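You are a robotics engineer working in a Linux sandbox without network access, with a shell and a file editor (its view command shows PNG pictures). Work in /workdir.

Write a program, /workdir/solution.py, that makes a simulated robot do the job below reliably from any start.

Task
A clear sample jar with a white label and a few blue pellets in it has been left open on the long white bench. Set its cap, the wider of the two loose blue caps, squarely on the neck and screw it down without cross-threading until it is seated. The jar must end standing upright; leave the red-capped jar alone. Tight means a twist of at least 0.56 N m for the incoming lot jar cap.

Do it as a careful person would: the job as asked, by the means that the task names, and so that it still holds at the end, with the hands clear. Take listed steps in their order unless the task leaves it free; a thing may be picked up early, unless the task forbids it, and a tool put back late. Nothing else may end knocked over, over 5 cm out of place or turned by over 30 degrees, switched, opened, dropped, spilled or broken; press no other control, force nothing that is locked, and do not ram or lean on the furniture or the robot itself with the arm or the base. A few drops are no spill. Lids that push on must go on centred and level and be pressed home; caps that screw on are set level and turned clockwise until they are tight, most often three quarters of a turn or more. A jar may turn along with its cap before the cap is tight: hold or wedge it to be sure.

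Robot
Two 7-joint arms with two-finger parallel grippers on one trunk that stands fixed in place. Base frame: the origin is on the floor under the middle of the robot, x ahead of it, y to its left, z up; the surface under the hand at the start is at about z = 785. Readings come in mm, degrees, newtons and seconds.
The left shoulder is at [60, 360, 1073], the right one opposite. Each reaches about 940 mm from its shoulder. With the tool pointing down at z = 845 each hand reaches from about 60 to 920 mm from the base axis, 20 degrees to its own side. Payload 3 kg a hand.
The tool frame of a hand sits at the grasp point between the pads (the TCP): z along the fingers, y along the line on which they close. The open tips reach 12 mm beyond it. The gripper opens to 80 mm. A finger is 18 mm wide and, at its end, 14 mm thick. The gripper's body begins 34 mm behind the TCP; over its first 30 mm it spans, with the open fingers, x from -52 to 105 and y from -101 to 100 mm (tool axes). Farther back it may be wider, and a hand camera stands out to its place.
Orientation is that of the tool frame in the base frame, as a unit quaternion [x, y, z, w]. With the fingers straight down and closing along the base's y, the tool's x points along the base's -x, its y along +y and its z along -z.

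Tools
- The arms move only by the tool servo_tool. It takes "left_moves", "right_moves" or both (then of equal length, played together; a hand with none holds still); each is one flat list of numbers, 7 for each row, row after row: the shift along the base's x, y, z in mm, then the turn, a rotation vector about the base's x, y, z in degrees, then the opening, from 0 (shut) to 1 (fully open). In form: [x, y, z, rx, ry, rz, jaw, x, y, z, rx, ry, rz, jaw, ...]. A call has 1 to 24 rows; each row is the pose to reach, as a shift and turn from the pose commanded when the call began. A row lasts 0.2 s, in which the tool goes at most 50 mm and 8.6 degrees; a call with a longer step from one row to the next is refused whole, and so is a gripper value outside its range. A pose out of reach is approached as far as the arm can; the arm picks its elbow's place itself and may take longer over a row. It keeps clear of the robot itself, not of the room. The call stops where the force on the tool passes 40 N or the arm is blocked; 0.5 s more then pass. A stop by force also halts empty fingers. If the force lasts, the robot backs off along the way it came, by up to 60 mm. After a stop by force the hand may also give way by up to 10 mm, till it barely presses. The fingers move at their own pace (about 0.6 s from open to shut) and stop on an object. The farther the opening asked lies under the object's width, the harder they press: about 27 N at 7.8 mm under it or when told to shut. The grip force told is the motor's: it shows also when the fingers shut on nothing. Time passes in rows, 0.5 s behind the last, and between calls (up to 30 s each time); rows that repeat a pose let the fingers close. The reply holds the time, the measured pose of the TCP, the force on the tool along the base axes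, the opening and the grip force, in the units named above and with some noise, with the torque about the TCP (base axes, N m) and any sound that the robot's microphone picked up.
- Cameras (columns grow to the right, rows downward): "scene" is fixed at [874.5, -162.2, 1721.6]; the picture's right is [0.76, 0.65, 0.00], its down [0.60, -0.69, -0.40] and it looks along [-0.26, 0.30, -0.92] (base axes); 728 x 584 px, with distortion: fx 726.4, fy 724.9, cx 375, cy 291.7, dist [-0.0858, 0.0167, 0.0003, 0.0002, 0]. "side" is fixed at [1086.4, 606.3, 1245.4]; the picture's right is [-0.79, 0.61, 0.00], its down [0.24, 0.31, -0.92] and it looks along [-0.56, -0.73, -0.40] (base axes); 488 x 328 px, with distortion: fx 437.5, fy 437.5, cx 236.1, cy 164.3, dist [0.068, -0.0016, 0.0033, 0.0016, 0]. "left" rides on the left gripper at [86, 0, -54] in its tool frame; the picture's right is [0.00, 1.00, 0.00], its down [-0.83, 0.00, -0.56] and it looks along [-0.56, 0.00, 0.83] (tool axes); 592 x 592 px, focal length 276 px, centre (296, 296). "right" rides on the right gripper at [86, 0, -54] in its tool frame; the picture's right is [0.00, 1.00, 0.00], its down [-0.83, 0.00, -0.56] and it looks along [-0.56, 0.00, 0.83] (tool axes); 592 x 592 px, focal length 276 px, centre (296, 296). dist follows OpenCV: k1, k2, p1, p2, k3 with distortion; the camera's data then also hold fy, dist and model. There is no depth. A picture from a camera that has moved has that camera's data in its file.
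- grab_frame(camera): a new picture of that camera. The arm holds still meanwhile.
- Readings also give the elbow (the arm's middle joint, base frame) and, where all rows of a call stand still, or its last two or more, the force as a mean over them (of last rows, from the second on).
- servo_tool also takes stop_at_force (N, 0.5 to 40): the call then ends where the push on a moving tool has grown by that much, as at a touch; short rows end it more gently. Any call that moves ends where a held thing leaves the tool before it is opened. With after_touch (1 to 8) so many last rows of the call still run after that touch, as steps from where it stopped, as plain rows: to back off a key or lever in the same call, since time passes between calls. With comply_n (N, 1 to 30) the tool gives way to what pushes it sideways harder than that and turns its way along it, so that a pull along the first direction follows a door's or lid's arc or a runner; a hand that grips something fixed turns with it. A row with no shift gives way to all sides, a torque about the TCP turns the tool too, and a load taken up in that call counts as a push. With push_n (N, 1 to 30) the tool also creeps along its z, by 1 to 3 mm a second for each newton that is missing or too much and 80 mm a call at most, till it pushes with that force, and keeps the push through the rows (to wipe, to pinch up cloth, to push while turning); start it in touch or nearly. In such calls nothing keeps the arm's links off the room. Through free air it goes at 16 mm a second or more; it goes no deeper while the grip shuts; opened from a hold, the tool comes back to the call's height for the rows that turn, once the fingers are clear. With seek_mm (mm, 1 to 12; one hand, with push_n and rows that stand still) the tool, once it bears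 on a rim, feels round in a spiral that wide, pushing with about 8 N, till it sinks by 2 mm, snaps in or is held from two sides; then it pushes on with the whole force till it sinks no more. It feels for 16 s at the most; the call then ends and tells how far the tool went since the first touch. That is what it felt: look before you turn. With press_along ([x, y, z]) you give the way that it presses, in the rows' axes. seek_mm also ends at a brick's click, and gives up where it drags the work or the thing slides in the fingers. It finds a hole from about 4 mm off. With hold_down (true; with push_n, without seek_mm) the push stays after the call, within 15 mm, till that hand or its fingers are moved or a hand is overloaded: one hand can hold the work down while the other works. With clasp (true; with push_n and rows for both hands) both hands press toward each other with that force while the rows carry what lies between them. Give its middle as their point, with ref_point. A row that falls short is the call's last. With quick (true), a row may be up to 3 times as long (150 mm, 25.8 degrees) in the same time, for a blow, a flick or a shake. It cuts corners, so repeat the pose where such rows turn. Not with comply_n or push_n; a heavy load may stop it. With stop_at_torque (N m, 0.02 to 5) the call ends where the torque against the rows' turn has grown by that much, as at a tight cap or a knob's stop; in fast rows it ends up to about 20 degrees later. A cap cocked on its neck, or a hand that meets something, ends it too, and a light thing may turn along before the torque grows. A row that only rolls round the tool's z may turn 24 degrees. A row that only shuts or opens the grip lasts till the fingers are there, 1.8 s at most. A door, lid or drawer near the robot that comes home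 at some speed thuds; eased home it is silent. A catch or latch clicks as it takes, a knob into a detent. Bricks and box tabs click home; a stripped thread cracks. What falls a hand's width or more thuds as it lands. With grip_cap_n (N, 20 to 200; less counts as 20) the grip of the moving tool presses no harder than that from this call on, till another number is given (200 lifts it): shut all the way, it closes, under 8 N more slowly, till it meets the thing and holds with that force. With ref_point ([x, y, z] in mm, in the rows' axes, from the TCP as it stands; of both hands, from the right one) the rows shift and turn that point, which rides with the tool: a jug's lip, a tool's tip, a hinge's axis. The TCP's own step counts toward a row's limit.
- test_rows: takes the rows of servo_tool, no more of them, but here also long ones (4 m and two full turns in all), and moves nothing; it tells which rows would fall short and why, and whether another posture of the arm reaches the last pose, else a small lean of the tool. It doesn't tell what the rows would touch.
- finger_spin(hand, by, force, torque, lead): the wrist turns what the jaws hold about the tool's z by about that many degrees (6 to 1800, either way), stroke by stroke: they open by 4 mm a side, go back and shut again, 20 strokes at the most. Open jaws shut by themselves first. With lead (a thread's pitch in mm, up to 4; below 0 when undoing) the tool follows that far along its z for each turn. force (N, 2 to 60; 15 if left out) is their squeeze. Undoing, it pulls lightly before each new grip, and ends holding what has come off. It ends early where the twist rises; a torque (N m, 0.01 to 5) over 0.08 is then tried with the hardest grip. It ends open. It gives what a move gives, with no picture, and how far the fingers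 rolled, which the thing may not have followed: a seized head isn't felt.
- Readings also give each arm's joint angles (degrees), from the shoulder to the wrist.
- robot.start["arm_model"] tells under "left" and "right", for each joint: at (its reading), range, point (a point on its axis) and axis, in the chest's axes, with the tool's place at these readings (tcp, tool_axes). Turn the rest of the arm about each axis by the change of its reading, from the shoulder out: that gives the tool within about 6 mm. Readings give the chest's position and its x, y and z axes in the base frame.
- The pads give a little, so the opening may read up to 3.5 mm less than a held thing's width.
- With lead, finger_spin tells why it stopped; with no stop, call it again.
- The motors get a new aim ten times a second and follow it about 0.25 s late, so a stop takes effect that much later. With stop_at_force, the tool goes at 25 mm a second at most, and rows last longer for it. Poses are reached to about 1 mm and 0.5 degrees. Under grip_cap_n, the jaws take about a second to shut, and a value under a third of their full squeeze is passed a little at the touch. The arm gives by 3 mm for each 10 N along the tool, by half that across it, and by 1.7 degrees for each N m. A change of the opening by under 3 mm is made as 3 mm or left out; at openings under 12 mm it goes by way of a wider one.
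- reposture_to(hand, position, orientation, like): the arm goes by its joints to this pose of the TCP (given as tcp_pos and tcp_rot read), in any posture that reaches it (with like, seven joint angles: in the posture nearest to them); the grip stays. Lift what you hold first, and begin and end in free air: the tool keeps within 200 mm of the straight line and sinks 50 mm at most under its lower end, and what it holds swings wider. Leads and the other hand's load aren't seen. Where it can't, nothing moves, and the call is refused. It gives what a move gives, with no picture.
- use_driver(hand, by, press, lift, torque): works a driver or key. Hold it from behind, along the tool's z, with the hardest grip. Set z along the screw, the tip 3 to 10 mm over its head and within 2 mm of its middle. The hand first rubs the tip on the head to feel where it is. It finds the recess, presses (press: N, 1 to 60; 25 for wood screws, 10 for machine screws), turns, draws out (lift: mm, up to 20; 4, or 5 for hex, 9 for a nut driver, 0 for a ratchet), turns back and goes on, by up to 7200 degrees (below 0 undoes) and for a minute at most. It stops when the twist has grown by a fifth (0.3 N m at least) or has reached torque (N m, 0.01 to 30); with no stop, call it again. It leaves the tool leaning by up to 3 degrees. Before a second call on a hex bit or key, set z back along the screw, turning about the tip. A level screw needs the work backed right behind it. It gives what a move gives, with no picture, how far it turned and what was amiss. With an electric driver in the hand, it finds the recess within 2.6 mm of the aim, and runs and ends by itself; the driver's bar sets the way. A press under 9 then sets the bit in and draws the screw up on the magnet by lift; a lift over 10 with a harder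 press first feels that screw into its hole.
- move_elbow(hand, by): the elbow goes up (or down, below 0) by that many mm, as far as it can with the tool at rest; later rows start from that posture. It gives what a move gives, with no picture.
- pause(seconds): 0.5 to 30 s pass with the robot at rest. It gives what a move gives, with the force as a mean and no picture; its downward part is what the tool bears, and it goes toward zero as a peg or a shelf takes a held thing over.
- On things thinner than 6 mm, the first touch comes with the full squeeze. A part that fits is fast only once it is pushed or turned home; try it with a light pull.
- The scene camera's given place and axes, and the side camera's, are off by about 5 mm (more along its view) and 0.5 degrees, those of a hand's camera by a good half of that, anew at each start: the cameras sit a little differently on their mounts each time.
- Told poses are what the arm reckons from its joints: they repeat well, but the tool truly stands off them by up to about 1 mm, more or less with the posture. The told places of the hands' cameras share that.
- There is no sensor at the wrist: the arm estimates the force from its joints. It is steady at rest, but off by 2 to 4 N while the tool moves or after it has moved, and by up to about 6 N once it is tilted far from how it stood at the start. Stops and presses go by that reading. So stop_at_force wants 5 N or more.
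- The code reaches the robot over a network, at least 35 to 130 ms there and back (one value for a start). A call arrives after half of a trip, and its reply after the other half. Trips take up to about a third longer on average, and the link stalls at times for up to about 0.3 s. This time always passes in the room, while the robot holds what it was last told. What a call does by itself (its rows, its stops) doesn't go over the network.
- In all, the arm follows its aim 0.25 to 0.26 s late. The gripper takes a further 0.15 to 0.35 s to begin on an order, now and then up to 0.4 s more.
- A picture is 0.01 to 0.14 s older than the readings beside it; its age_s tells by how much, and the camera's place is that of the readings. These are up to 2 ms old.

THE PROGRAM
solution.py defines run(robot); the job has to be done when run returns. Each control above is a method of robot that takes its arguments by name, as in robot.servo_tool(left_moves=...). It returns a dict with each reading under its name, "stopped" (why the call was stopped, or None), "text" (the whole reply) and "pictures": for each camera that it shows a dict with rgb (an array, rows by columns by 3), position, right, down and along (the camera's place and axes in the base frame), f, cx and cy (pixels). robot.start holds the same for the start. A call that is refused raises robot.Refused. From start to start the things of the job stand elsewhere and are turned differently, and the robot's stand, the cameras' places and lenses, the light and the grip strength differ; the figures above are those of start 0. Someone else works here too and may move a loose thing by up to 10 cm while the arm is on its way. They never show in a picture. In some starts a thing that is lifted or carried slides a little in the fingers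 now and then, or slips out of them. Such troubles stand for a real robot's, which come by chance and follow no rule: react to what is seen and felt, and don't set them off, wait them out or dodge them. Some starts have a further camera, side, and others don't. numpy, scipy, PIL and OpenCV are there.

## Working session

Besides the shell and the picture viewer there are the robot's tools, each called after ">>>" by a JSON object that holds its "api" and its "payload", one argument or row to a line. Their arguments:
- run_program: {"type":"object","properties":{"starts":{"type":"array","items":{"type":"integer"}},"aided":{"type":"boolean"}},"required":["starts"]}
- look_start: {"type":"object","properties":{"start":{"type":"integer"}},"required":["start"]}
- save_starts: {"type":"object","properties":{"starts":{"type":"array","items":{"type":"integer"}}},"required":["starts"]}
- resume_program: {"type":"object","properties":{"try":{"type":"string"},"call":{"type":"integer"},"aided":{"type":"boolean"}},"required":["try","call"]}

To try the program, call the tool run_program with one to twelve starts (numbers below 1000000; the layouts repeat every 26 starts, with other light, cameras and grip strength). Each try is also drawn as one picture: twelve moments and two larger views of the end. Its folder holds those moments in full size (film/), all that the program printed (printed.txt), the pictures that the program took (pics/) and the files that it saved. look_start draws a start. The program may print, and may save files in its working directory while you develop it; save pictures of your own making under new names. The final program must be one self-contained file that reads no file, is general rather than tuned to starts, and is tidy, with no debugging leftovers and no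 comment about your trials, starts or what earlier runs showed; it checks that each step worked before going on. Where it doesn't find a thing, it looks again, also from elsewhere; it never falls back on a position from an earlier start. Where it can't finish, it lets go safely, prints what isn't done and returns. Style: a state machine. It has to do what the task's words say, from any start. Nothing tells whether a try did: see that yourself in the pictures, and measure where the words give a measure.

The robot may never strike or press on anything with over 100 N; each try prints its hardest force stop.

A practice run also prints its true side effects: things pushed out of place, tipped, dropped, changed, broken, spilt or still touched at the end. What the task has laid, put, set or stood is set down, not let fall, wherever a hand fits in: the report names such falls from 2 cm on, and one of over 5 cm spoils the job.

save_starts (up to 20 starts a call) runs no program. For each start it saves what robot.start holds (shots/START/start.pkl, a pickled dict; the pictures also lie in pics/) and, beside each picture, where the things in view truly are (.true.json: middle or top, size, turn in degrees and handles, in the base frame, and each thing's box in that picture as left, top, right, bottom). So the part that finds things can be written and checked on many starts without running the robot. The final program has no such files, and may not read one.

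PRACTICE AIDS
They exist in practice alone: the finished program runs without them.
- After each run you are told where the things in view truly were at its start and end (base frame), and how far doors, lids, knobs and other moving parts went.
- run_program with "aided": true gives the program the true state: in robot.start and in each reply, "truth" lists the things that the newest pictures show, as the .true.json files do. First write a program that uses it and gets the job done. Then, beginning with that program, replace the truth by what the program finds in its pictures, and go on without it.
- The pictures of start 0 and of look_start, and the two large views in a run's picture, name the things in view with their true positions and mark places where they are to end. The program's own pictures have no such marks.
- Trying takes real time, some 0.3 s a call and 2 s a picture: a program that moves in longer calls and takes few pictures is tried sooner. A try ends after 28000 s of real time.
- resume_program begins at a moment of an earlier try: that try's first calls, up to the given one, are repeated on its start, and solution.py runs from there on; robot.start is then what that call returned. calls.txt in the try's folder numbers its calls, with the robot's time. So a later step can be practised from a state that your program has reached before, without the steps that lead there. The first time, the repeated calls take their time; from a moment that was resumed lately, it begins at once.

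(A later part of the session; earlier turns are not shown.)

```bash
cd /workdir && wc -l dev/main.py && cat dev/main.py | sed -n 1,420p
```

```text
764 dev/main.py
"""Screws the wide blue cap onto the open sample jar.

The jar is brought to a bare place that both hands reach. The right hand finds the axes of jar
and cap by gripping each from two crossed directions, sets the cap on level and runs it down.
The left hand then holds the jar while the cap is tightened, and puts the jar back where it stood.

Lengths are in mm, angles in degrees, forces in N and twists in N m, all in the base frame.
"""
import itertools
from collections import Counter
from enum import Enum, auto

import cv2
import numpy as np
from scipy.ndimage import map_coordinates
from scipy.spatial.transform import Rotation
from scipy.stats import iqr

# The things. Round bodies are given as rings of (radius, height above their base).
BENCH = 785.0
RADIUS = 28.0
CAP_HEIGHT = 15.0
RIM = BENCH + 85.0
SEAT = BENCH + 73.5                 # the cap's lower edge when it is screwed down
CAP_RINGS = ((RADIUS, 0.0), (RADIUS, CAP_HEIGHT))
OPEN_RINGS = ((RADIUS, 0.0), (RADIUS, 60.0), (25.0, RIM - BENCH))
CAPPED_RINGS = ((RADIUS, 0.0), (RADIUS, SEAT + CAP_HEIGHT - BENCH))
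PELLET_RINGS = ((17.0, 6.0), (17.0, 14.0))
TIGHT = 0.56
TWIST_AIM = 0.95                    # well over TIGHT, since the arms estimate twists only roughly

# The robot. Boxes are (x, y, z) ranges in the tool frame.
SHOULDERS = {'left': np.array([60.0, 360.0]), 'right': np.array([60.0, -360.0])}
CAMERA_PLACE = np.array([86.0, 0.0, -54.0])
PAD_BOX = ((-7.5, 9.5), (0.0, 8.5), (-5.5, 11.5))
HAND_BOXES = np.array([((-10, 10), (-55, 55), (-34, 12)),
                       ((-32, 32), (-102, 102), (-200, -34)),
                       ((-53, 115), (-30, 30), (-200, -44))], float)
GIVE = 1.7                          # degrees that an arm gives for each N m

# The way of working.
WORK_PLACES = np.array([(720.0, 0.0), (745.0, -45.0), (690.0, 35.0)])   # in easy reach of both hands
PARKING_OFFSETS = np.array([(0.0, -200.0), (0.0, -250.0), (0.0, -300.0)])
LOOKOUTS = ((((560, 380, 1050), 120, -75), ((560, -320, 1050), 30, 15)),   # left and right poses
            (((740, 330, 1020), 105, -75), ((640, -100, 1050), 0, 10)),
            (((560, 200, 1020), 140, -75), ((720, -380, 1030), 70, 15)))
TRAVEL = RIM + 55.0                 # a hand pointing down passes over the jar at this height
CROSSED_YAWS = (55.0, 145.0)
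RUN_DOWN_TURN = 230.0
HOLDER_YAWS = (105.0, 120.0, 135.0, 150.0, 165.0)
HOLDER_LEAN = -75.0
STROKE_YAWS = (122.0, 76.0)
STROKE_LEAN = 40.0                  # leaves room for the holding hand's camera
MAX_SETBACKS = 10

UP = np.array([0.0, 0.0, 1.0])
LEVEL = np.eye(3)[:2]


class Setback(Exception):
    """A step did not work out."""


class State(Enum):
    SURVEY = auto()
    PARK_CAP = auto()
    FETCH_JAR = auto()
    CENTRE_JAR = auto()
    PICK_CAP = auto()
    SET_CAP = auto()
    RUN_DOWN = auto()
    TIGHTEN = auto()
    RETURN_JAR = auto()
    INSPECT = auto()
    RECOVER = auto()
    DONE = auto()
    FAILED = auto()


# ------------------------------------------------------------------------------------ geometry

def at(xy, z):
    return np.array([xy[0], xy[1], z], float)


def distance(a, b):
    """Horizontal distance."""
    return float(np.hypot(a[0] - b[0], a[1] - b[1]))


def attitude(yaw, lean):
    """The tool turned by yaw about the vertical, its fingers leaning from straight down toward that yaw."""
    return Rotation.from_euler('ZY', [yaw, -lean], degrees=True) * Rotation.from_quat([0, 1, 0, 0])


def pointing(yaw, lean):
    return attitude(yaw, lean).apply(UP)


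def solid(base, rings):
    """Points on the rings of an upright round body."""
    turn = np.linspace(0, 2 * np.pi, 60, endpoint=False)
    circle = np.c_[np.cos(turn), np.sin(turn), np.zeros(len(turn))]
    return np.vstack([base + radius * circle + height * UP for radius, height in rings])


def grid(reach, step, axes):
    """Shifts on a regular grid along the given directions."""
    ticks = np.arange(-reach, reach + step / 2, step)
    return np.array(list(itertools.product(ticks, repeat=len(axes)))) @ axes


def clearance(tcp, yaw, lean, jar):
    """The gap between an open hand at this pose and the jar."""
    rings = [(RADIUS, height) for height in np.linspace(0, RIM - BENCH, 8)]
    points = attitude(yaw, lean).inv().apply(solid(at(jar, BENCH), rings) - tcp)[:, None]
    outside = np.maximum(np.maximum(HAND_BOXES[..., 0] - points, points - HAND_BOXES[..., 1]), 0)
    return np.linalg.norm(outside, axis=-1).min()


def holder_place(jar, yaw, back=0.0):
    """The TCP's place for holding the jar's body from the side, or that far short of it."""
    return at(jar, BENCH + 50) - (5 + back) * pointing(yaw, HOLDER_LEAN)


# -------------------------------------------------------------------------------------- vision

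def sample(image, pixels):
    return map_coordinates(image, [pixels[..., 1], pixels[..., 0]], order=1, cval=np.nan)


class View:
    """A picture and its camera; lightness and colour are kept relative to the white bench."""

    def __init__(self, picture):
        self.origin = np.array(picture['position'], float)
        self.axes = np.array([picture[key] for key in ('right', 'down', 'along')], float)
        self.matrix = np.array([[picture['f'], 0, picture['cx']],
                                [0, picture.get('fy', picture['f']), picture['cy']], [0, 0, 1]], float)
        self.distortion = np.array(picture.get('dist', np.zeros(5)), float)
        rgb = cv2.GaussianBlur(picture['rgb'].astype(np.float32) / 255, (0, 0), 1.0)
        colours = rgb[::4, ::4].reshape(-1, 3)
        levels = colours.mean(1)
        low, high = np.percentile(levels, [50, 90])
        white = np.median(colours[(levels >= low) & (levels <= high)], axis=0)
        red, green, blue = np.log(rgb / (white + 1e-3) + 0.08).transpose(2, 0, 1)
        self.light = (red + green + blue) / 3
        self.blue = np.minimum(blue - red, 2.2 * (blue - green))
        self.red = red - green

    def pixels(self, points):
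        local = (points - self.origin) @ self.axes.T
        u, v = np.moveaxis(local[..., :2] / np.maximum(local[..., 2:], 1.0), -1, 0)
        k1, k2, p1, p2, k3 = self.distortion
        r2 = np.minimum(u * u + v * v, 4.0)
        radial = 1 + k1 * r2 + k2 * r2 ** 2 + k3 * r2 ** 3
        bent = np.stack([u * radial + 2 * p1 * u * v + p2 * (r2 + 2 * u * u),
                         v * radial + p1 * (r2 + 2 * v * v) + 2 * p2 * u * v], -1)
        return bent * np.diag(self.matrix)[:2] + self.matrix[:2, 2]

    def on_level(self, pixels, z):
        """Where the rays through these pixels meet the level z."""
        flat = cv2.undistortPoints(pixels.reshape(-1, 1, 2).astype(float), self.matrix, self.distortion)
        rays = np.c_[flat[:, 0], np.ones(len(flat))] @ self.axes
        return self.origin[:2] + rays[:, :2] * (z - self.origin[2]) / np.minimum(rays[:, 2:], -1e-3)

    def tool_frame(self):
        """For a hand's camera: the TCP and the tool's axes (as rows) that go with the picture."""
        right, down, along = self.axes
        x = -0.8268 * down - 0.5626 * along
        axes = np.array([x, right, np.cross(x, right)])
        return self.origin - CAMERA_PLACE @ axes, axes

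    def outline(self, body):
        """Evenly spaced points on a convex body's silhouette, with the outward normals in the picture."""
        pixels = self.pixels(body)
        hull = cv2.convexHull(pixels.astype(np.float32), returnPoints=False)[:, 0]
        hull = np.r_[hull, hull[0]]
        way = np.r_[0, np.cumsum(np.linalg.norm(np.diff(pixels[hull], axis=0), axis=1))]
        stations = np.linspace(0, way[-1], 72, endpoint=False)
        points = np.stack([np.interp(stations, way, column) for column in body[hull].T], 1)
        pixels = self.pixels(points)
        tangents = np.roll(pixels, -1, 0) - np.roll(pixels, 1, 0)
        normals = tangents[:, ::-1] * [1, -1] / (np.linalg.norm(tangents, axis=1, keepdims=True) + 1e-9)
        return points, normals * np.sign(np.sum((pixels - pixels.mean(0)) * normals))

    def inside(self, image, body):
        """The image's values within a convex body's silhouette."""
        mask = np.zeros(image.shape, np.uint8)
        corners = np.clip(self.pixels(body), -2000, 2000).round().astype(np.int32)
        cv2.fillConvexPoly(mask, cv2.convexHull(corners), 1)
        return image[mask > 0] if mask.any() else np.zeros(1)

    def blue_within(self, body):
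        """The share of a body's silhouette that is blue."""
        return np.mean(self.inside(self.blue, body) > 0.18)

    def blue_along(self, body):
        """The share of a body's outline that is blue."""
        return np.mean(np.nan_to_num(sample(self.blue, self.pixels(self.outline(body)[0]))) > 0.22)

    def match(self, bodies, axes, reach, contrast):
        """Shift bodies along the axes till their outlines lie on dark-inside edges; gives shift and score."""
        shift = np.zeros(3)
        coarse = min(max(reach / 12, 0.5), 1.5) if len(axes) < 3 else 1.0
        for span, step in ((reach, coarse), (coarse, coarse / 5)):
            points, normals = map(np.vstack, zip(*(self.outline(body + shift) for body in bodies)))
            shifts = grid(span, step, axes)
            pixels = self.pixels(points + shifts[:, None])
            rise = sample(self.light, pixels + 1.5 * normals) - sample(self.light, pixels - 1.5 * normals)
            scores = np.nan_to_num(np.tanh(rise / contrast)).mean(1)
            shift = shift + shifts[scores.argmax()]
        return shift, scores.max()

    def blue_spots(self, z, near=None):
        """Places on the level z that are worth a closer look: the expected one and the blue patches."""
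        spots = [] if near is None else [near]
        kernel = np.ones((3, 3), np.uint8)
        for level in (0.45, 0.3, 0.17):
            mask = cv2.morphologyEx((self.blue > level).astype(np.uint8), cv2.MORPH_OPEN, kernel)
            mask = cv2.morphologyEx(mask, cv2.MORPH_CLOSE, kernel)
            for contour in cv2.findContours(mask, cv2.RETR_EXTERNAL, cv2.CHAIN_APPROX_NONE)[0]:
                points = self.on_level(contour, z)
                spot = (points.min(0) + points.max(0)) / 2
                wanted = np.hypot(*spot) < 1150 if near is None else distance(spot, near) < 140
                if (wanted and cv2.contourArea(contour) > 40 and np.ptp(points, axis=0).max() < 140
                        and all(distance(spot, other) > 6 for other in spots)):
                    spots.append(spot)
        return spots

    def shows_bare_bench(self, points):
        pixels = self.pixels(points)
        return (sample(self.light, pixels) > -0.5) & (np.abs(sample(self.blue, pixels)) < 0.2)


def find_cap(view, near=None):
    """The wide cap on the bench: a smooth blue disc as wide as the jar. The narrow one does not fill it."""
    found = []
    for spot in view.blue_spots(BENCH + CAP_HEIGHT / 2, near):
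        shift, score = view.match([solid(at(spot, BENCH), CAP_RINGS)], LEVEL, 12, 0.4)
        base = at(spot, BENCH) + shift
        top = solid(base, [(RADIUS - 3, CAP_HEIGHT)])
        surround = solid(base, [(RADIUS + 4, -3), (RADIUS + 4, CAP_HEIGHT + 3)])
        grain = iqr(view.inside(view.light, solid(base, [(RADIUS - 8, CAP_HEIGHT)])))
        if (score > 0.5 and view.blue_within(top) > 0.75 and view.blue_along(surround) < 0.15
                and grain < (0.09 if near is None else 0.4)):
            found.append((score, *base[:2]))
    return np.array(max(found)[1:]) if found else None


def find_open_jar(view, near=None):
    """The open jar: a clear, upright body with grainy blue at its bottom and no red cap."""
    found = []
    for spot in view.blue_spots(BENCH + 20, near):
        shift, score = view.match([solid(at(spot, BENCH), OPEN_RINGS)], LEVEL, 24, 0.15)
        base = at(spot, BENCH) + shift
        pellets = solid(base, PELLET_RINGS)
        wall = solid(base, [(radius - 2, height) for radius, height in OPEN_RINGS])
        mouth = solid(base, [(RADIUS - 6, RIM - BENCH - 10)])
        if (score > (0.6 if near is None else 0.42) and view.blue_along(wall) < 0.25
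                and np.percentile(view.inside(view.blue, pellets), 80) > 0.12
                and iqr(view.inside(view.light, pellets)) > 0.07
                and np.mean(view.inside(view.red, mouth) > 0.3) < 0.1):
            found.append((score, *base[:2]))
    return np.array(max(found)[1:]) if found else None


def find_capped_jar(view, near=None):
    """The jar standing upright with the blue cap on it."""
    found = []
    for spot in view.blue_spots(SEAT + CAP_HEIGHT / 2, near):
        bodies = [solid(at(spot, BENCH), CAPPED_RINGS), solid(at(spot, SEAT), CAP_RINGS)]
        shift, score = view.match(bodies, LEVEL, 15, 0.2)
        top = solid(at(spot, SEAT) + shift, [(RADIUS - 3, CAP_HEIGHT)])
        if score > 0.55 and view.blue_within(top) > 0.75:
            found.append((score, *(spot + shift[:2])))
    return np.array(max(found)[1:]) if found else None


def cap_level(view, jar):
    """The height of the lower edge of a cap that lies on the jar, or None if there is none."""
    base = at(jar, (SEAT + RIM) / 2)
    shift, score = view.match([solid(base, CAP_RINGS)], [UP], 12, 0.4)
    top = solid(base + shift, [(RADIUS - 6, CAP_HEIGHT)])
    return base[2] + shift[2] if score > 0.3 and view.blue_within(top) > 0.75 else None


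def cap_in_hand(view):
    """Where the held cap appears along the tool's x and z."""
    tcp, axes = view.tool_frame()
    shift, _ = view.match([tcp + solid(np.zeros(3), CAP_RINGS) @ axes], axes[[0, 2]], 9, 0.4)
    return axes[[0, 2]] @ shift


# --------------------------------------------------------------------------------------- hands

class Hand:
    """One arm with its gripper and camera."""

    def __init__(self, robot, name, readings):
        self.robot, self.name, self.readings = robot, name, readings
        self.opening = 1.0
        self.yaw = self.lean = 0.0
        self.mount_error, self.mount_score = np.zeros(3), 0.4
        self.take_readings(robot.start)
        self.start_view = self.calibrated(View(robot.start['pictures'][name]))

    @property
    def place(self):
        return np.array(self.readings[f'{self.name}_tcp_pos'], float)

    @property
    def rotation(self):
        return Rotation.from_quat(self.readings[f'{self.name}_tcp_rot'])

    @property
    def measured_yaw(self):
        closing = self.rotation.apply([0, 1, 0])
        return self.yaw + (np.degrees(np.arctan2(-closing[0], closing[1])) - self.yaw + 180) % 360 - 180

    @property
    def twist(self):
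        return self.readings[f'{self.name}_ft_torque'][2]

    @property
    def gap(self):
        return self.readings[f'{self.name}_finger_gap']

    @property
    def holding(self):
        return self.opening == 0 and abs(self.gap - (2 * RADIUS - 1.5)) < 3.5

    def take_readings(self, reply):
        self.readings.update(reply)
        closing, fingers = self.rotation.apply([[0, 1, 0], [0, 0, 1]])
        self.yaw = self.measured_yaw
        self.lean = np.degrees(np.arctan2(np.cross(fingers, closing)[2], -fingers[2]))

    def calibrated(self, view):
        """Correct the camera's place by where the open fingers' dark pads appear in its pictures."""
        tcp, axes = view.tool_frame()
        if self.opening == 1:
            pad = np.array(list(itertools.product(*PAD_BOX))) + [0, self.gap / 2, 0]
            shift, score = view.match([tcp + (pad * [1, side, 1]) @ axes for side in (1, -1)], axes, 8, 0.6)
            if score > self.mount_score:
                self.mount_error, self.mount_score = -axes @ shift, score
        view.origin = view.origin + self.mount_error @ axes
        return view

    def look(self):
        return self.calibrated(View(self.robot.grab_frame(camera=self.name)['pictures'][self.name]))

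    def row(self, place, yaw, lean):
        turn = attitude(yaw, lean) * self.rotation.inv()
        return np.r_[place - self.place, turn.as_rotvec(degrees=True)]

    def moves(self, rows):
        return {f'{self.name}_moves': [float(value) for row in rows for value in (*row, self.opening)]}

    def reaches(self, place, yaw, lean):
        """Whether the arm reaches this pose with some stretch to spare."""
        outward = place[:2] - SHOULDERS[self.name]
        farther = place + at(15 * outward / np.linalg.norm(outward), 0)
        return 'every row is in reach' in self.robot.test_rows(**self.moves([self.row(farther, yaw, lean)]))['text']

    def send(self, rows, may_touch=False, **options):
        """Play rows of shift and turn; tells whether a touch ended them. Any other stop is a setback."""
        was_holding = self.holding
        reply = self.robot.servo_tool(**self.moves(rows), **options)
        self.take_readings(reply)
        if was_holding and not self.holding:
            raise Setback(f'the {self.name} hand lost its hold')
        if reply['stopped'] and not may_touch:
            raise Setback(reply['stopped'])
        return bool(reply['stopped'])

    def move(self, place, yaw=None, lean=None, step=42.0, **options):
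        """Go straight to a pose by at most step mm a row; tells whether a touch ended the move."""
        goal = np.r_[place, self.yaw if yaw is None else yaw, self.lean if lean is None else lean]
        for _ in range(6):
            here = np.r_[self.place, self.yaw, self.lean]
            way = goal - here
            count = int(max(np.linalg.norm(way[:3]) / step, np.linalg.norm(way[3:]) / 8.0)) + 1
            poses = [here + way * index / count for index in range(1, min(count, 24) + 1)]
            if self.send([self.row(pose[:3], *pose[3:]) for pose in poses], **options):
                return True
            if count <= 24 and np.linalg.norm(self.place - place) < 8:
                return False
        raise Setback(f'the {self.name} hand does not get to its place')

    def trim(self, xy):
        """Take out the last tenths of a mm that the arm's friction leaves."""
        for _ in range(4):
            if distance(self.place, xy) > 0.25:
                self.send([np.r_[xy - self.place[:2], 0, 0, 0, 0]])

    def lower_to_touch(self, z):
        self.move(at(self.place, z), step=2.0, may_touch=True, stop_at_force=6)

    def grip(self):
        self.opening = 0.0
        self.send([np.zeros(6)] * 2)
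        if not self.holding:
            raise Setback(f'the {self.name} hand shut to {self.gap:.0f} mm, which is neither jar nor cap')

    def release(self):
        self.opening = 1.0
        self.send([np.zeros(6)], may_touch=True)


# ------------------------------------------------------------------------------------- the job

class Job:
    """The state machine: each state is the method of its name and returns the next state."""

    def __init__(self, robot):
        self.robot = robot
        readings = {}
        self.left, self.right = Hand(robot, 'left', readings), Hand(robot, 'right', readings)
        self.jar = self.cap = None      # where they stand, as last known
```

```bash
cd /workdir && cat dev/main.py | sed -n 420,1000p; cat dev/wrap.py
```

```text
        self.jar = self.cap = None      # where they stand, as last known
        self.jar_felt = False           # self.jar comes from the fingers, not from a camera
        self.home = None                # where the jar was taken from
        self.work = self.parking = None
        self.cap_offset = None          # from the right TCP to the middle of the held cap's lower edge
        self.cap_look = None            # how the cap lay in the fingers when it was gripped
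        self.capped = self.tight = False

    def run(self):
        state, setbacks = State.SURVEY, 0
        while state not in (State.DONE, State.FAILED):
            try:
                state = getattr(self, state.name.lower())()
            except (Setback, self.robot.Refused) as trouble:
                print(f'{state.name}: {trouble}')
                setbacks += 1
                state = State.RECOVER if setbacks <= MAX_SETBACKS else State.FAILED
        if state is State.FAILED:
            self.give_up()

    # States

    def survey(self):
        """Find the jar and the loose cap, from further places if need be."""
        jar = cap = None
        for view in self.survey_views():
            if jar is None:
                jar = self.find_jar(view)
            if cap is None and not self.capped:
                cap = find_cap(view)
            if jar is not None and (cap is not None or self.capped):
                break
        else:
            raise Setback(f'the {"jar" if jar is None else "cap"} is nowhere to be seen')
        self.jar, self.cap, self.jar_felt = jar, cap, False
        if self.work is None:
            self.work = self.choose_work_place()
        self.watch_jar()
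        self.sight_jar(tolerance=150)
        if self.tight:
            return State.RETURN_JAR
        return State.FETCH_JAR if self.capped else State.PARK_CAP

    def park_cap(self):
        """Put the cap out of the jar's way, where the right hand can stand upright over it."""
        self.parking = max(self.work + PARKING_OFFSETS,
                           key=lambda place: min(distance(place, self.jar), 160))
        if distance(self.cap, self.parking) < 25:
            return State.FETCH_JAR
        yaw, lean = self.choose_cap_grip()
        height = BENCH + CAP_HEIGHT + abs(lean) / 10
        self.lower_round_cap(height, yaw, lean)
        self.right.grip()
        way = np.linspace(at(self.cap, height), at(self.parking, height), 12)
        passes = all(clearance(place, yaw, lean, self.jar) > 6 for place in way)
        carry = height + 12 if passes else TRAVEL
        self.right.move(at(self.cap, carry), step=15)
        self.right.move(at(self.parking, carry), step=25)
        self.put_cap_down(height)
        self.cap = self.parking
        return State.FETCH_JAR

    def fetch_jar(self):
        """Bring the jar to the work place."""
        self.sight_jar(tolerance=150)
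        if distance(self.jar, self.work) > 15:
            self.take_jar()
            if self.home is None:
                self.home = self.jar
            self.carry_jar(self.work)
        return State.TIGHTEN if self.capped else State.CENTRE_JAR

    def centre_jar(self):
        """Feel where the jar's axis is."""
        self.right.move(at(self.jar, TRAVEL), CROSSED_YAWS[0], 0)
        self.sight_jar(tolerance=6)
        self.right.move(at(self.jar, RIM + 20), CROSSED_YAWS[0], 0)
        self.right.move(at(self.jar, RIM - 25), CROSSED_YAWS[0], 0, stop_at_force=12)
        self.jar, self.jar_felt = self.feel_axis(), True
        self.right.release()
        self.right.move(at(self.jar, TRAVEL))
        return State.PICK_CAP

    def pick_cap(self):
        """Grip the cap level, with its axis known."""
        self.lower_round_cap(BENCH + CAP_HEIGHT, CROSSED_YAWS[0], 0)
        self.cap = self.feel_axis()
        self.cap_offset = at(self.cap, BENCH) - self.right.place
        self.cap_look = cap_in_hand(self.right.look())
        return State.SET_CAP

    def set_cap(self):
        """Set the cap level on the neck; it drops over it only within about a millimetre."""
        yaw = CROSSED_YAWS[1]
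        on_rim = at(self.jar, RIM) - self.cap_offset
        self.right.move(at(self.right.place, on_rim[2] + 14), yaw, 0, step=20)
        self.right.move(on_rim + 14 * UP, yaw, 0, step=25)
        self.sight_jar(tolerance=7)
        self.right.move(on_rim + 3 * UP, yaw, 0, step=6)
        ring = [1.3 * np.array([np.cos(angle), np.sin(angle)]) for angle in np.radians([0, 180, 60, 240, 120, 300])]
        for offset in [np.zeros(2), *ring]:
            self.right.trim(on_rim[:2] + offset)
            if np.abs(cap_in_hand(self.right.look()) - self.cap_look).max() > 1.2:
                raise Setback('the cap has slid in the fingers')
            self.right.lower_to_touch(on_rim[2] - 12)
            if self.right.place[2] < on_rim[2] - 6:
                self.capped = True
                return State.RUN_DOWN
            self.right.move(at(self.right.place, on_rim[2] + 3), yaw, 0)
        raise Setback('the cap does not drop over the neck')

    def run_down(self):
        """Turn the cap clockwise under a light push, which also keeps the jar from turning."""
        self.right.send([np.zeros(6)] * 3, push_n=12)
        for _ in range(2):
            turns = np.linspace(0, -RUN_DOWN_TURN / 2, 15)[1:]
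            self.right.send([np.r_[np.zeros(5), turn] for turn in turns], push_n=15)
        self.jar = self.right.place[:2]
        self.right.release()
        self.right.move(at(self.jar, TRAVEL + 20))
        return State.TIGHTEN

    def tighten(self):
        """Hold the jar with the left hand and turn the cap stroke by stroke till it is tight."""
        self.right.move(self.stroke_place(back=130), STROKE_YAWS[0], STROKE_LEAN)
        self.take_jar()
        for _ in range(8):
            self.right.move(self.stroke_place(back=30), STROKE_YAWS[0], STROKE_LEAN)
            self.right.move(self.stroke_place(), STROKE_YAWS[0], STROKE_LEAN, stop_at_force=12)
            self.tight = self.stroke()
            if self.tight:
                break
        else:
            raise Setback('the cap does not get tight')
        self.withdraw_right()
        return State.RETURN_JAR

    def return_jar(self):
        """Stand the jar where it was taken from."""
        target = self.jar if self.home is None else self.home
        if not self.left.holding and distance(self.jar, target) > 8:
            self.take_jar()
        if self.left.holding:
            self.carry_jar(target)
        return State.INSPECT

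    def inspect(self):
        """See that the jar stands upright with its cap seated."""
        level = cap_level(self.left.look(), self.jar)
        if level is None or level > SEAT + 5:
            raise Setback('the cap does not look seated')
        print('Done: the cap is tight and the jar stands upright in its place.')
        return State.DONE

    def recover(self):
        """Set down what is held and draw both hands back, then look anew."""
        self.let_go()
        return State.SURVEY

    # Looking

    def survey_views(self):
        for lookout in (None, *LOOKOUTS):
            if lookout:
                for hand, (place, yaw, lean) in zip((self.left, self.right), lookout):
                    hand.move(np.array(place, float), yaw, lean)
            yield View(self.robot.grab_frame(camera='scene')['pictures']['scene'])
            yield self.right.look()
            yield self.left.look()

    def find_jar(self, view, near=None):
        return (find_capped_jar if self.capped else find_open_jar)(view, near)

    def sight_jar(self, tolerance):
        """See with the left camera that the jar is about where it is expected, and correct its place."""
        seen = self.find_jar(self.left.look(), self.jar)
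        if seen is None or distance(seen, self.jar) > tolerance:
            raise Setback('the jar is not where it was')
        if not self.jar_felt or distance(seen, self.jar) > 7:
            self.jar, self.jar_felt = seen, False

    def sight_cap(self, tolerance):
        """See with the right camera that the cap is about where it is expected, and correct its place."""
        seen = find_cap(self.right.look(), self.cap)
        if seen is None or distance(seen, self.cap) > tolerance:
            raise Setback('the cap is not where it was')
        self.cap = seen

    # Choosing

    def choose_work_place(self):
        """The first work place where the bench is bare, there and where the cap will lie."""
        views = [View(self.robot.start['pictures']['scene']), self.left.start_view, self.right.start_view]

        def bare_share(work):
            points = np.vstack([at(place, BENCH) + grid(50, 10, LEVEL) for place in (work, work + PARKING_OFFSETS[0])])
            bare = np.any([view.shows_bare_bench(points) for view in views], axis=0)
            ours = [min(distance(point, self.jar), distance(point, self.cap)) < 2 * RADIUS for point in points]
            return min(np.mean(bare | ours), 0.95)

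        return max(WORK_PLACES, key=bare_share)

    def choose_cap_grip(self):
        """The most upright attitude that reaches the cap and keeps clear of the jar."""
        place = at(self.cap, BENCH + CAP_HEIGHT)
        for lean, middle in ((0, 40), (12, 40), (22, 30), (-38, 200)):
            gaps = {yaw: clearance(place, yaw, lean, self.jar) for yaw in range(middle - 100, middle + 101, 10)}
            ranked = sorted(gaps, key=lambda yaw: abs(yaw - middle) / 5 - min(gaps[yaw], 25))
            for yaw in ranked[:3]:
                if gaps[yaw] > 8 and yaw <= 240 and self.right.reaches(place, yaw, lean):
                    return yaw, lean
        raise Setback('the cap is out of reach')

    def choose_holder_yaw(self, jar):
        for yaw in HOLDER_YAWS:
            if self.left.reaches(holder_place(jar, yaw), yaw, HOLDER_LEAN):
                return yaw
        raise Setback('the jar is out of reach')

    # Handling the jar

    def watch_jar(self):
        """Take the left hand to where it sees the jar and is out of the right hand's way; gives its yaw."""
        yaw = self.choose_holder_yaw(self.jar)
        place = holder_place(self.jar, yaw, back=175) + 45 * UP
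        if np.linalg.norm(self.left.place - place) > 20 or abs(self.left.yaw - yaw) > 5:
            self.left.move(place, yaw, HOLDER_LEAN)
        return yaw

    def take_jar(self):
        yaw = self.watch_jar()
        self.left.move(holder_place(self.jar, yaw, back=70), yaw, HOLDER_LEAN)
        self.sight_jar(tolerance=10)
        self.left.move(holder_place(self.jar, yaw, back=45), yaw, HOLDER_LEAN, step=15)
        self.left.move(holder_place(self.jar, yaw), yaw, HOLDER_LEAN, step=12)
        self.left.grip()

    def carry_jar(self, target):
        """Carry the held jar just above the bench, stand it at the target and see that it stands there."""
        yaw = self.choose_holder_yaw(target)
        place = holder_place(target, yaw)
        if distance(self.jar, target) > 1:
            self.left.move(self.left.place + 7 * UP, step=4)
            self.left.move(place + 7 * UP, yaw, HOLDER_LEAN, step=20)
        self.jar, self.jar_felt = target, False
        self.put_jar_down()
        self.watch_jar()
        self.sight_jar(tolerance=10)

    def put_jar_down(self):
        if self.left.holding:
            self.left.lower_to_touch(holder_place(self.jar, self.left.yaw)[2] - 1.5)
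        self.left.release()
        self.left.move(self.left.place - 70 * self.left.rotation.apply(UP), step=20)

    # Handling the cap

    def lower_round_cap(self, height, yaw, lean):
        """Bring the open right fingers round the cap, looking at cap and jar on the way down."""
        self.right.move(at(self.cap, TRAVEL), yaw, lean)
        self.sight_cap(tolerance=30)
        self.sight_jar(tolerance=10)
        self.right.move(at(self.cap, height + 40), yaw, lean, step=30)
        self.sight_cap(tolerance=8)
        self.right.move(at(self.cap, height), yaw, lean, stop_at_force=12)

    def feel_axis(self):
        """Grip a round thing from two crossed directions; its axis is where the two mid-planes meet."""
        start = self.right.place
        normals, offsets = [], []
        for yaw in CROSSED_YAWS:
            if self.right.holding:
                self.right.release()
                self.right.move(start, yaw, 0)
            self.right.grip()
            normals.append(self.right.rotation.apply([0, 1, 0])[:2])
            offsets.append(normals[-1] @ self.right.place[:2])
        return np.linalg.solve(normals, offsets)

    def put_cap_down(self, height):
        if self.right.place[2] > height + 25:
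            self.right.move(at(self.right.place, height + 20), step=20)
        self.right.lower_to_touch(height - 1.5)
        self.right.release()
        self.right.move(at(self.right.place, TRAVEL))

    def stroke_place(self, back=0.0):
        return at(self.jar, SEAT + 9) - (4 + back) * pointing(STROKE_YAWS[0], STROKE_LEAN)

    def twist_signs(self):
        """Three measures of the twist on the cap: each arm's estimate and how far the holding arm gives."""
        return np.array([self.right.twist, -self.left.twist, -self.left.measured_yaw / GIVE])

    def stroke(self):
        """One clockwise stroke about the jar's axis; tells whether the cap is tight."""
        unloaded = self.twist_signs()
        self.right.grip()
        twists, tight = [0.0], False
        while self.right.yaw > STROKE_YAWS[1] and not tight and len(twists) < 20:
            turn = np.r_[np.zeros(5), -6.0 if twists[-1] < TIGHT else -3.5]
            pivot = at(self.jar, SEAT + 9) - self.right.place
            self.right.send([turn, turn], ref_point=[float(value) for value in pivot])
            if not self.left.holding:
                raise Setback('the left hand lost its hold')
            twists.append(np.mean(self.twist_signs() - unloaded))
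            slipping = len(twists) > 6 and np.mean(twists[-3:]) < np.mean(twists[-6:-3]) + 0.08
            tight = np.mean(twists[-2:]) > TWIST_AIM or (slipping and np.mean(twists[-4:]) > 1.2 * TIGHT)
        self.right.release()
        return tight

    # Letting go

    def withdraw_right(self):
        """Draw the open right hand back along its fingers, then up and to its own side."""
        if self.right.place[2] < TRAVEL - 10:
            back = -self.right.rotation.apply(UP) if self.right.lean > 30 else UP
            self.right.move(self.right.place + back * (TRAVEL + 20 - self.right.place[2]) / back[2], step=25)
        self.right.move(at(SHOULDERS['right'] + [560, 60], TRAVEL + 70), 55, 0)

    def let_go(self):
        """Set down whatever the hands hold, and leave them open and clear."""
        if self.right.holding and not self.capped and self.right.place[2] > BENCH + CAP_HEIGHT + 4:
            if self.right.place[2] > RIM and self.cap_offset is not None:
                self.right.move(at(self.right.place, max(self.right.place[2], RIM + 30)), step=15)
                self.right.move(at(self.parking, self.right.place[2]), step=25)
            self.put_cap_down(BENCH + CAP_HEIGHT + abs(self.right.lean) / 10)
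        self.right.release()
        self.withdraw_right()
        if self.left.place[2] < RIM + 20:
            self.put_jar_down()
            self.left.move(at(self.left.place, TRAVEL + 20))

    def give_up(self):
        try:
            self.let_go()
        except (Setback, self.robot.Refused) as trouble:
            print(f'The hands could not be drawn clear: {trouble}')
        if self.tight:
            print('Not done: the cap was tightened, but the jar was not seen upright and seated in its place.')
        else:
            print(f'Not done: the cap is {"on the jar but not tight" if self.capped else "not on the jar"}.')


def run(robot):
    Job(robot).run()


# ---- development wrapper ----
import pickle, sys, time
_run = run
def run(robot):
    np.set_printoptions(precision=1, suppress=True, linewidth=250)
    f = open('log.txt', 'w'); T = {}; S = {'n': 0, 'state': ''}
    JAR = 'incoming lot jar'; CAP = JAR + ' cap'
    def log(*a): print(*a, file=f, flush=True)
    def tr(n): return '%s y%.0f t%.0f' % (np.array(T[n]['centre']).astype(int), T[n]['yaw'], T[n]['tilt']) if n in T else '?'
    def take(r):
        for t in r.get('truth') or []: T[t['name']] = t
    take(robot.start)
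    class Proxy:
        start = robot.start; Refused = robot.Refused
        def test_rows(s, **k): return robot.test_rows(**k)
        def grab_frame(s, camera):
            r = robot.grab_frame(camera=camera); take(r); S['n'] += 1
            names = [t['name'] for t in r.get('truth') or []]
            pickle.dump(dict(pic=r['pictures'][camera], truth=dict(T), now={k: v for k, v in job.left.readings.items() if k not in ('pictures', 'arm_model', 'truth')},
                             mount=(job.left if camera == 'left' else job.right).mount_error, jar=job.jar, cap=job.cap), open('v%02d_%s_%s.pkl' % (S['n'], S['state'], camera), 'wb'))
            log('  pic%02d %s' % (S['n'], camera), 'JAR', tr(JAR) if JAR in names else '-', 'CAP', tr(CAP) if CAP in names else '-')
            return r
        def servo_tool(s, **k):
            r = robot.servo_tool(**k); h = 'left' if 'left_moves' in k else 'right'
            extra = [l for l in r['text'].split('\n') if 'sound' in l or 'heard' in l]
            log('    t%.1f %s n%d' % (r['t'], h[0], len(k[h + '_moves']) // 7), np.array(r[h + '_tcp_pos']), 'F', np.array(r[h + '_wrist_force']), 'gap', r[h + '_finger_gap'], r[h + '_finger_force'],
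                [x for x in k if 'moves' not in x], (r['stopped'] or '')[:80], *extra)
            return r
    job = Job(Proxy())
    for st in State:
        name = st.name.lower()
        if hasattr(job, name):
            def w(fn=getattr(job, name), name=name):
                S['state'] = name; log('==', name)
                try: return fn()
                except Exception as e: log('!!', repr(e)); raise
            setattr(job, name, w)
    g = globals()
    for name in ('find_cap', 'find_open_jar', 'find_capped_jar', 'cap_level', 'cap_in_hand'):
        def w(*a, fn=g[name], name=name):
            r = fn(*a); log('   >', name, r); return r
        g[name] = w
    for name in ('twist_signs', 'feel_axis', 'choose_cap_grip', 'choose_work_place'):
        def w(fn=getattr(job, name), name=name):
            r = fn(); log('   >', name, np.round(np.array(r) * 100) if name == 'twist_signs' else r, '%.1f' % job.right.yaw); return r
        setattr(job, name, w)
    if 'HOOK' in g: HOOK(job, log)
    job.run()
```

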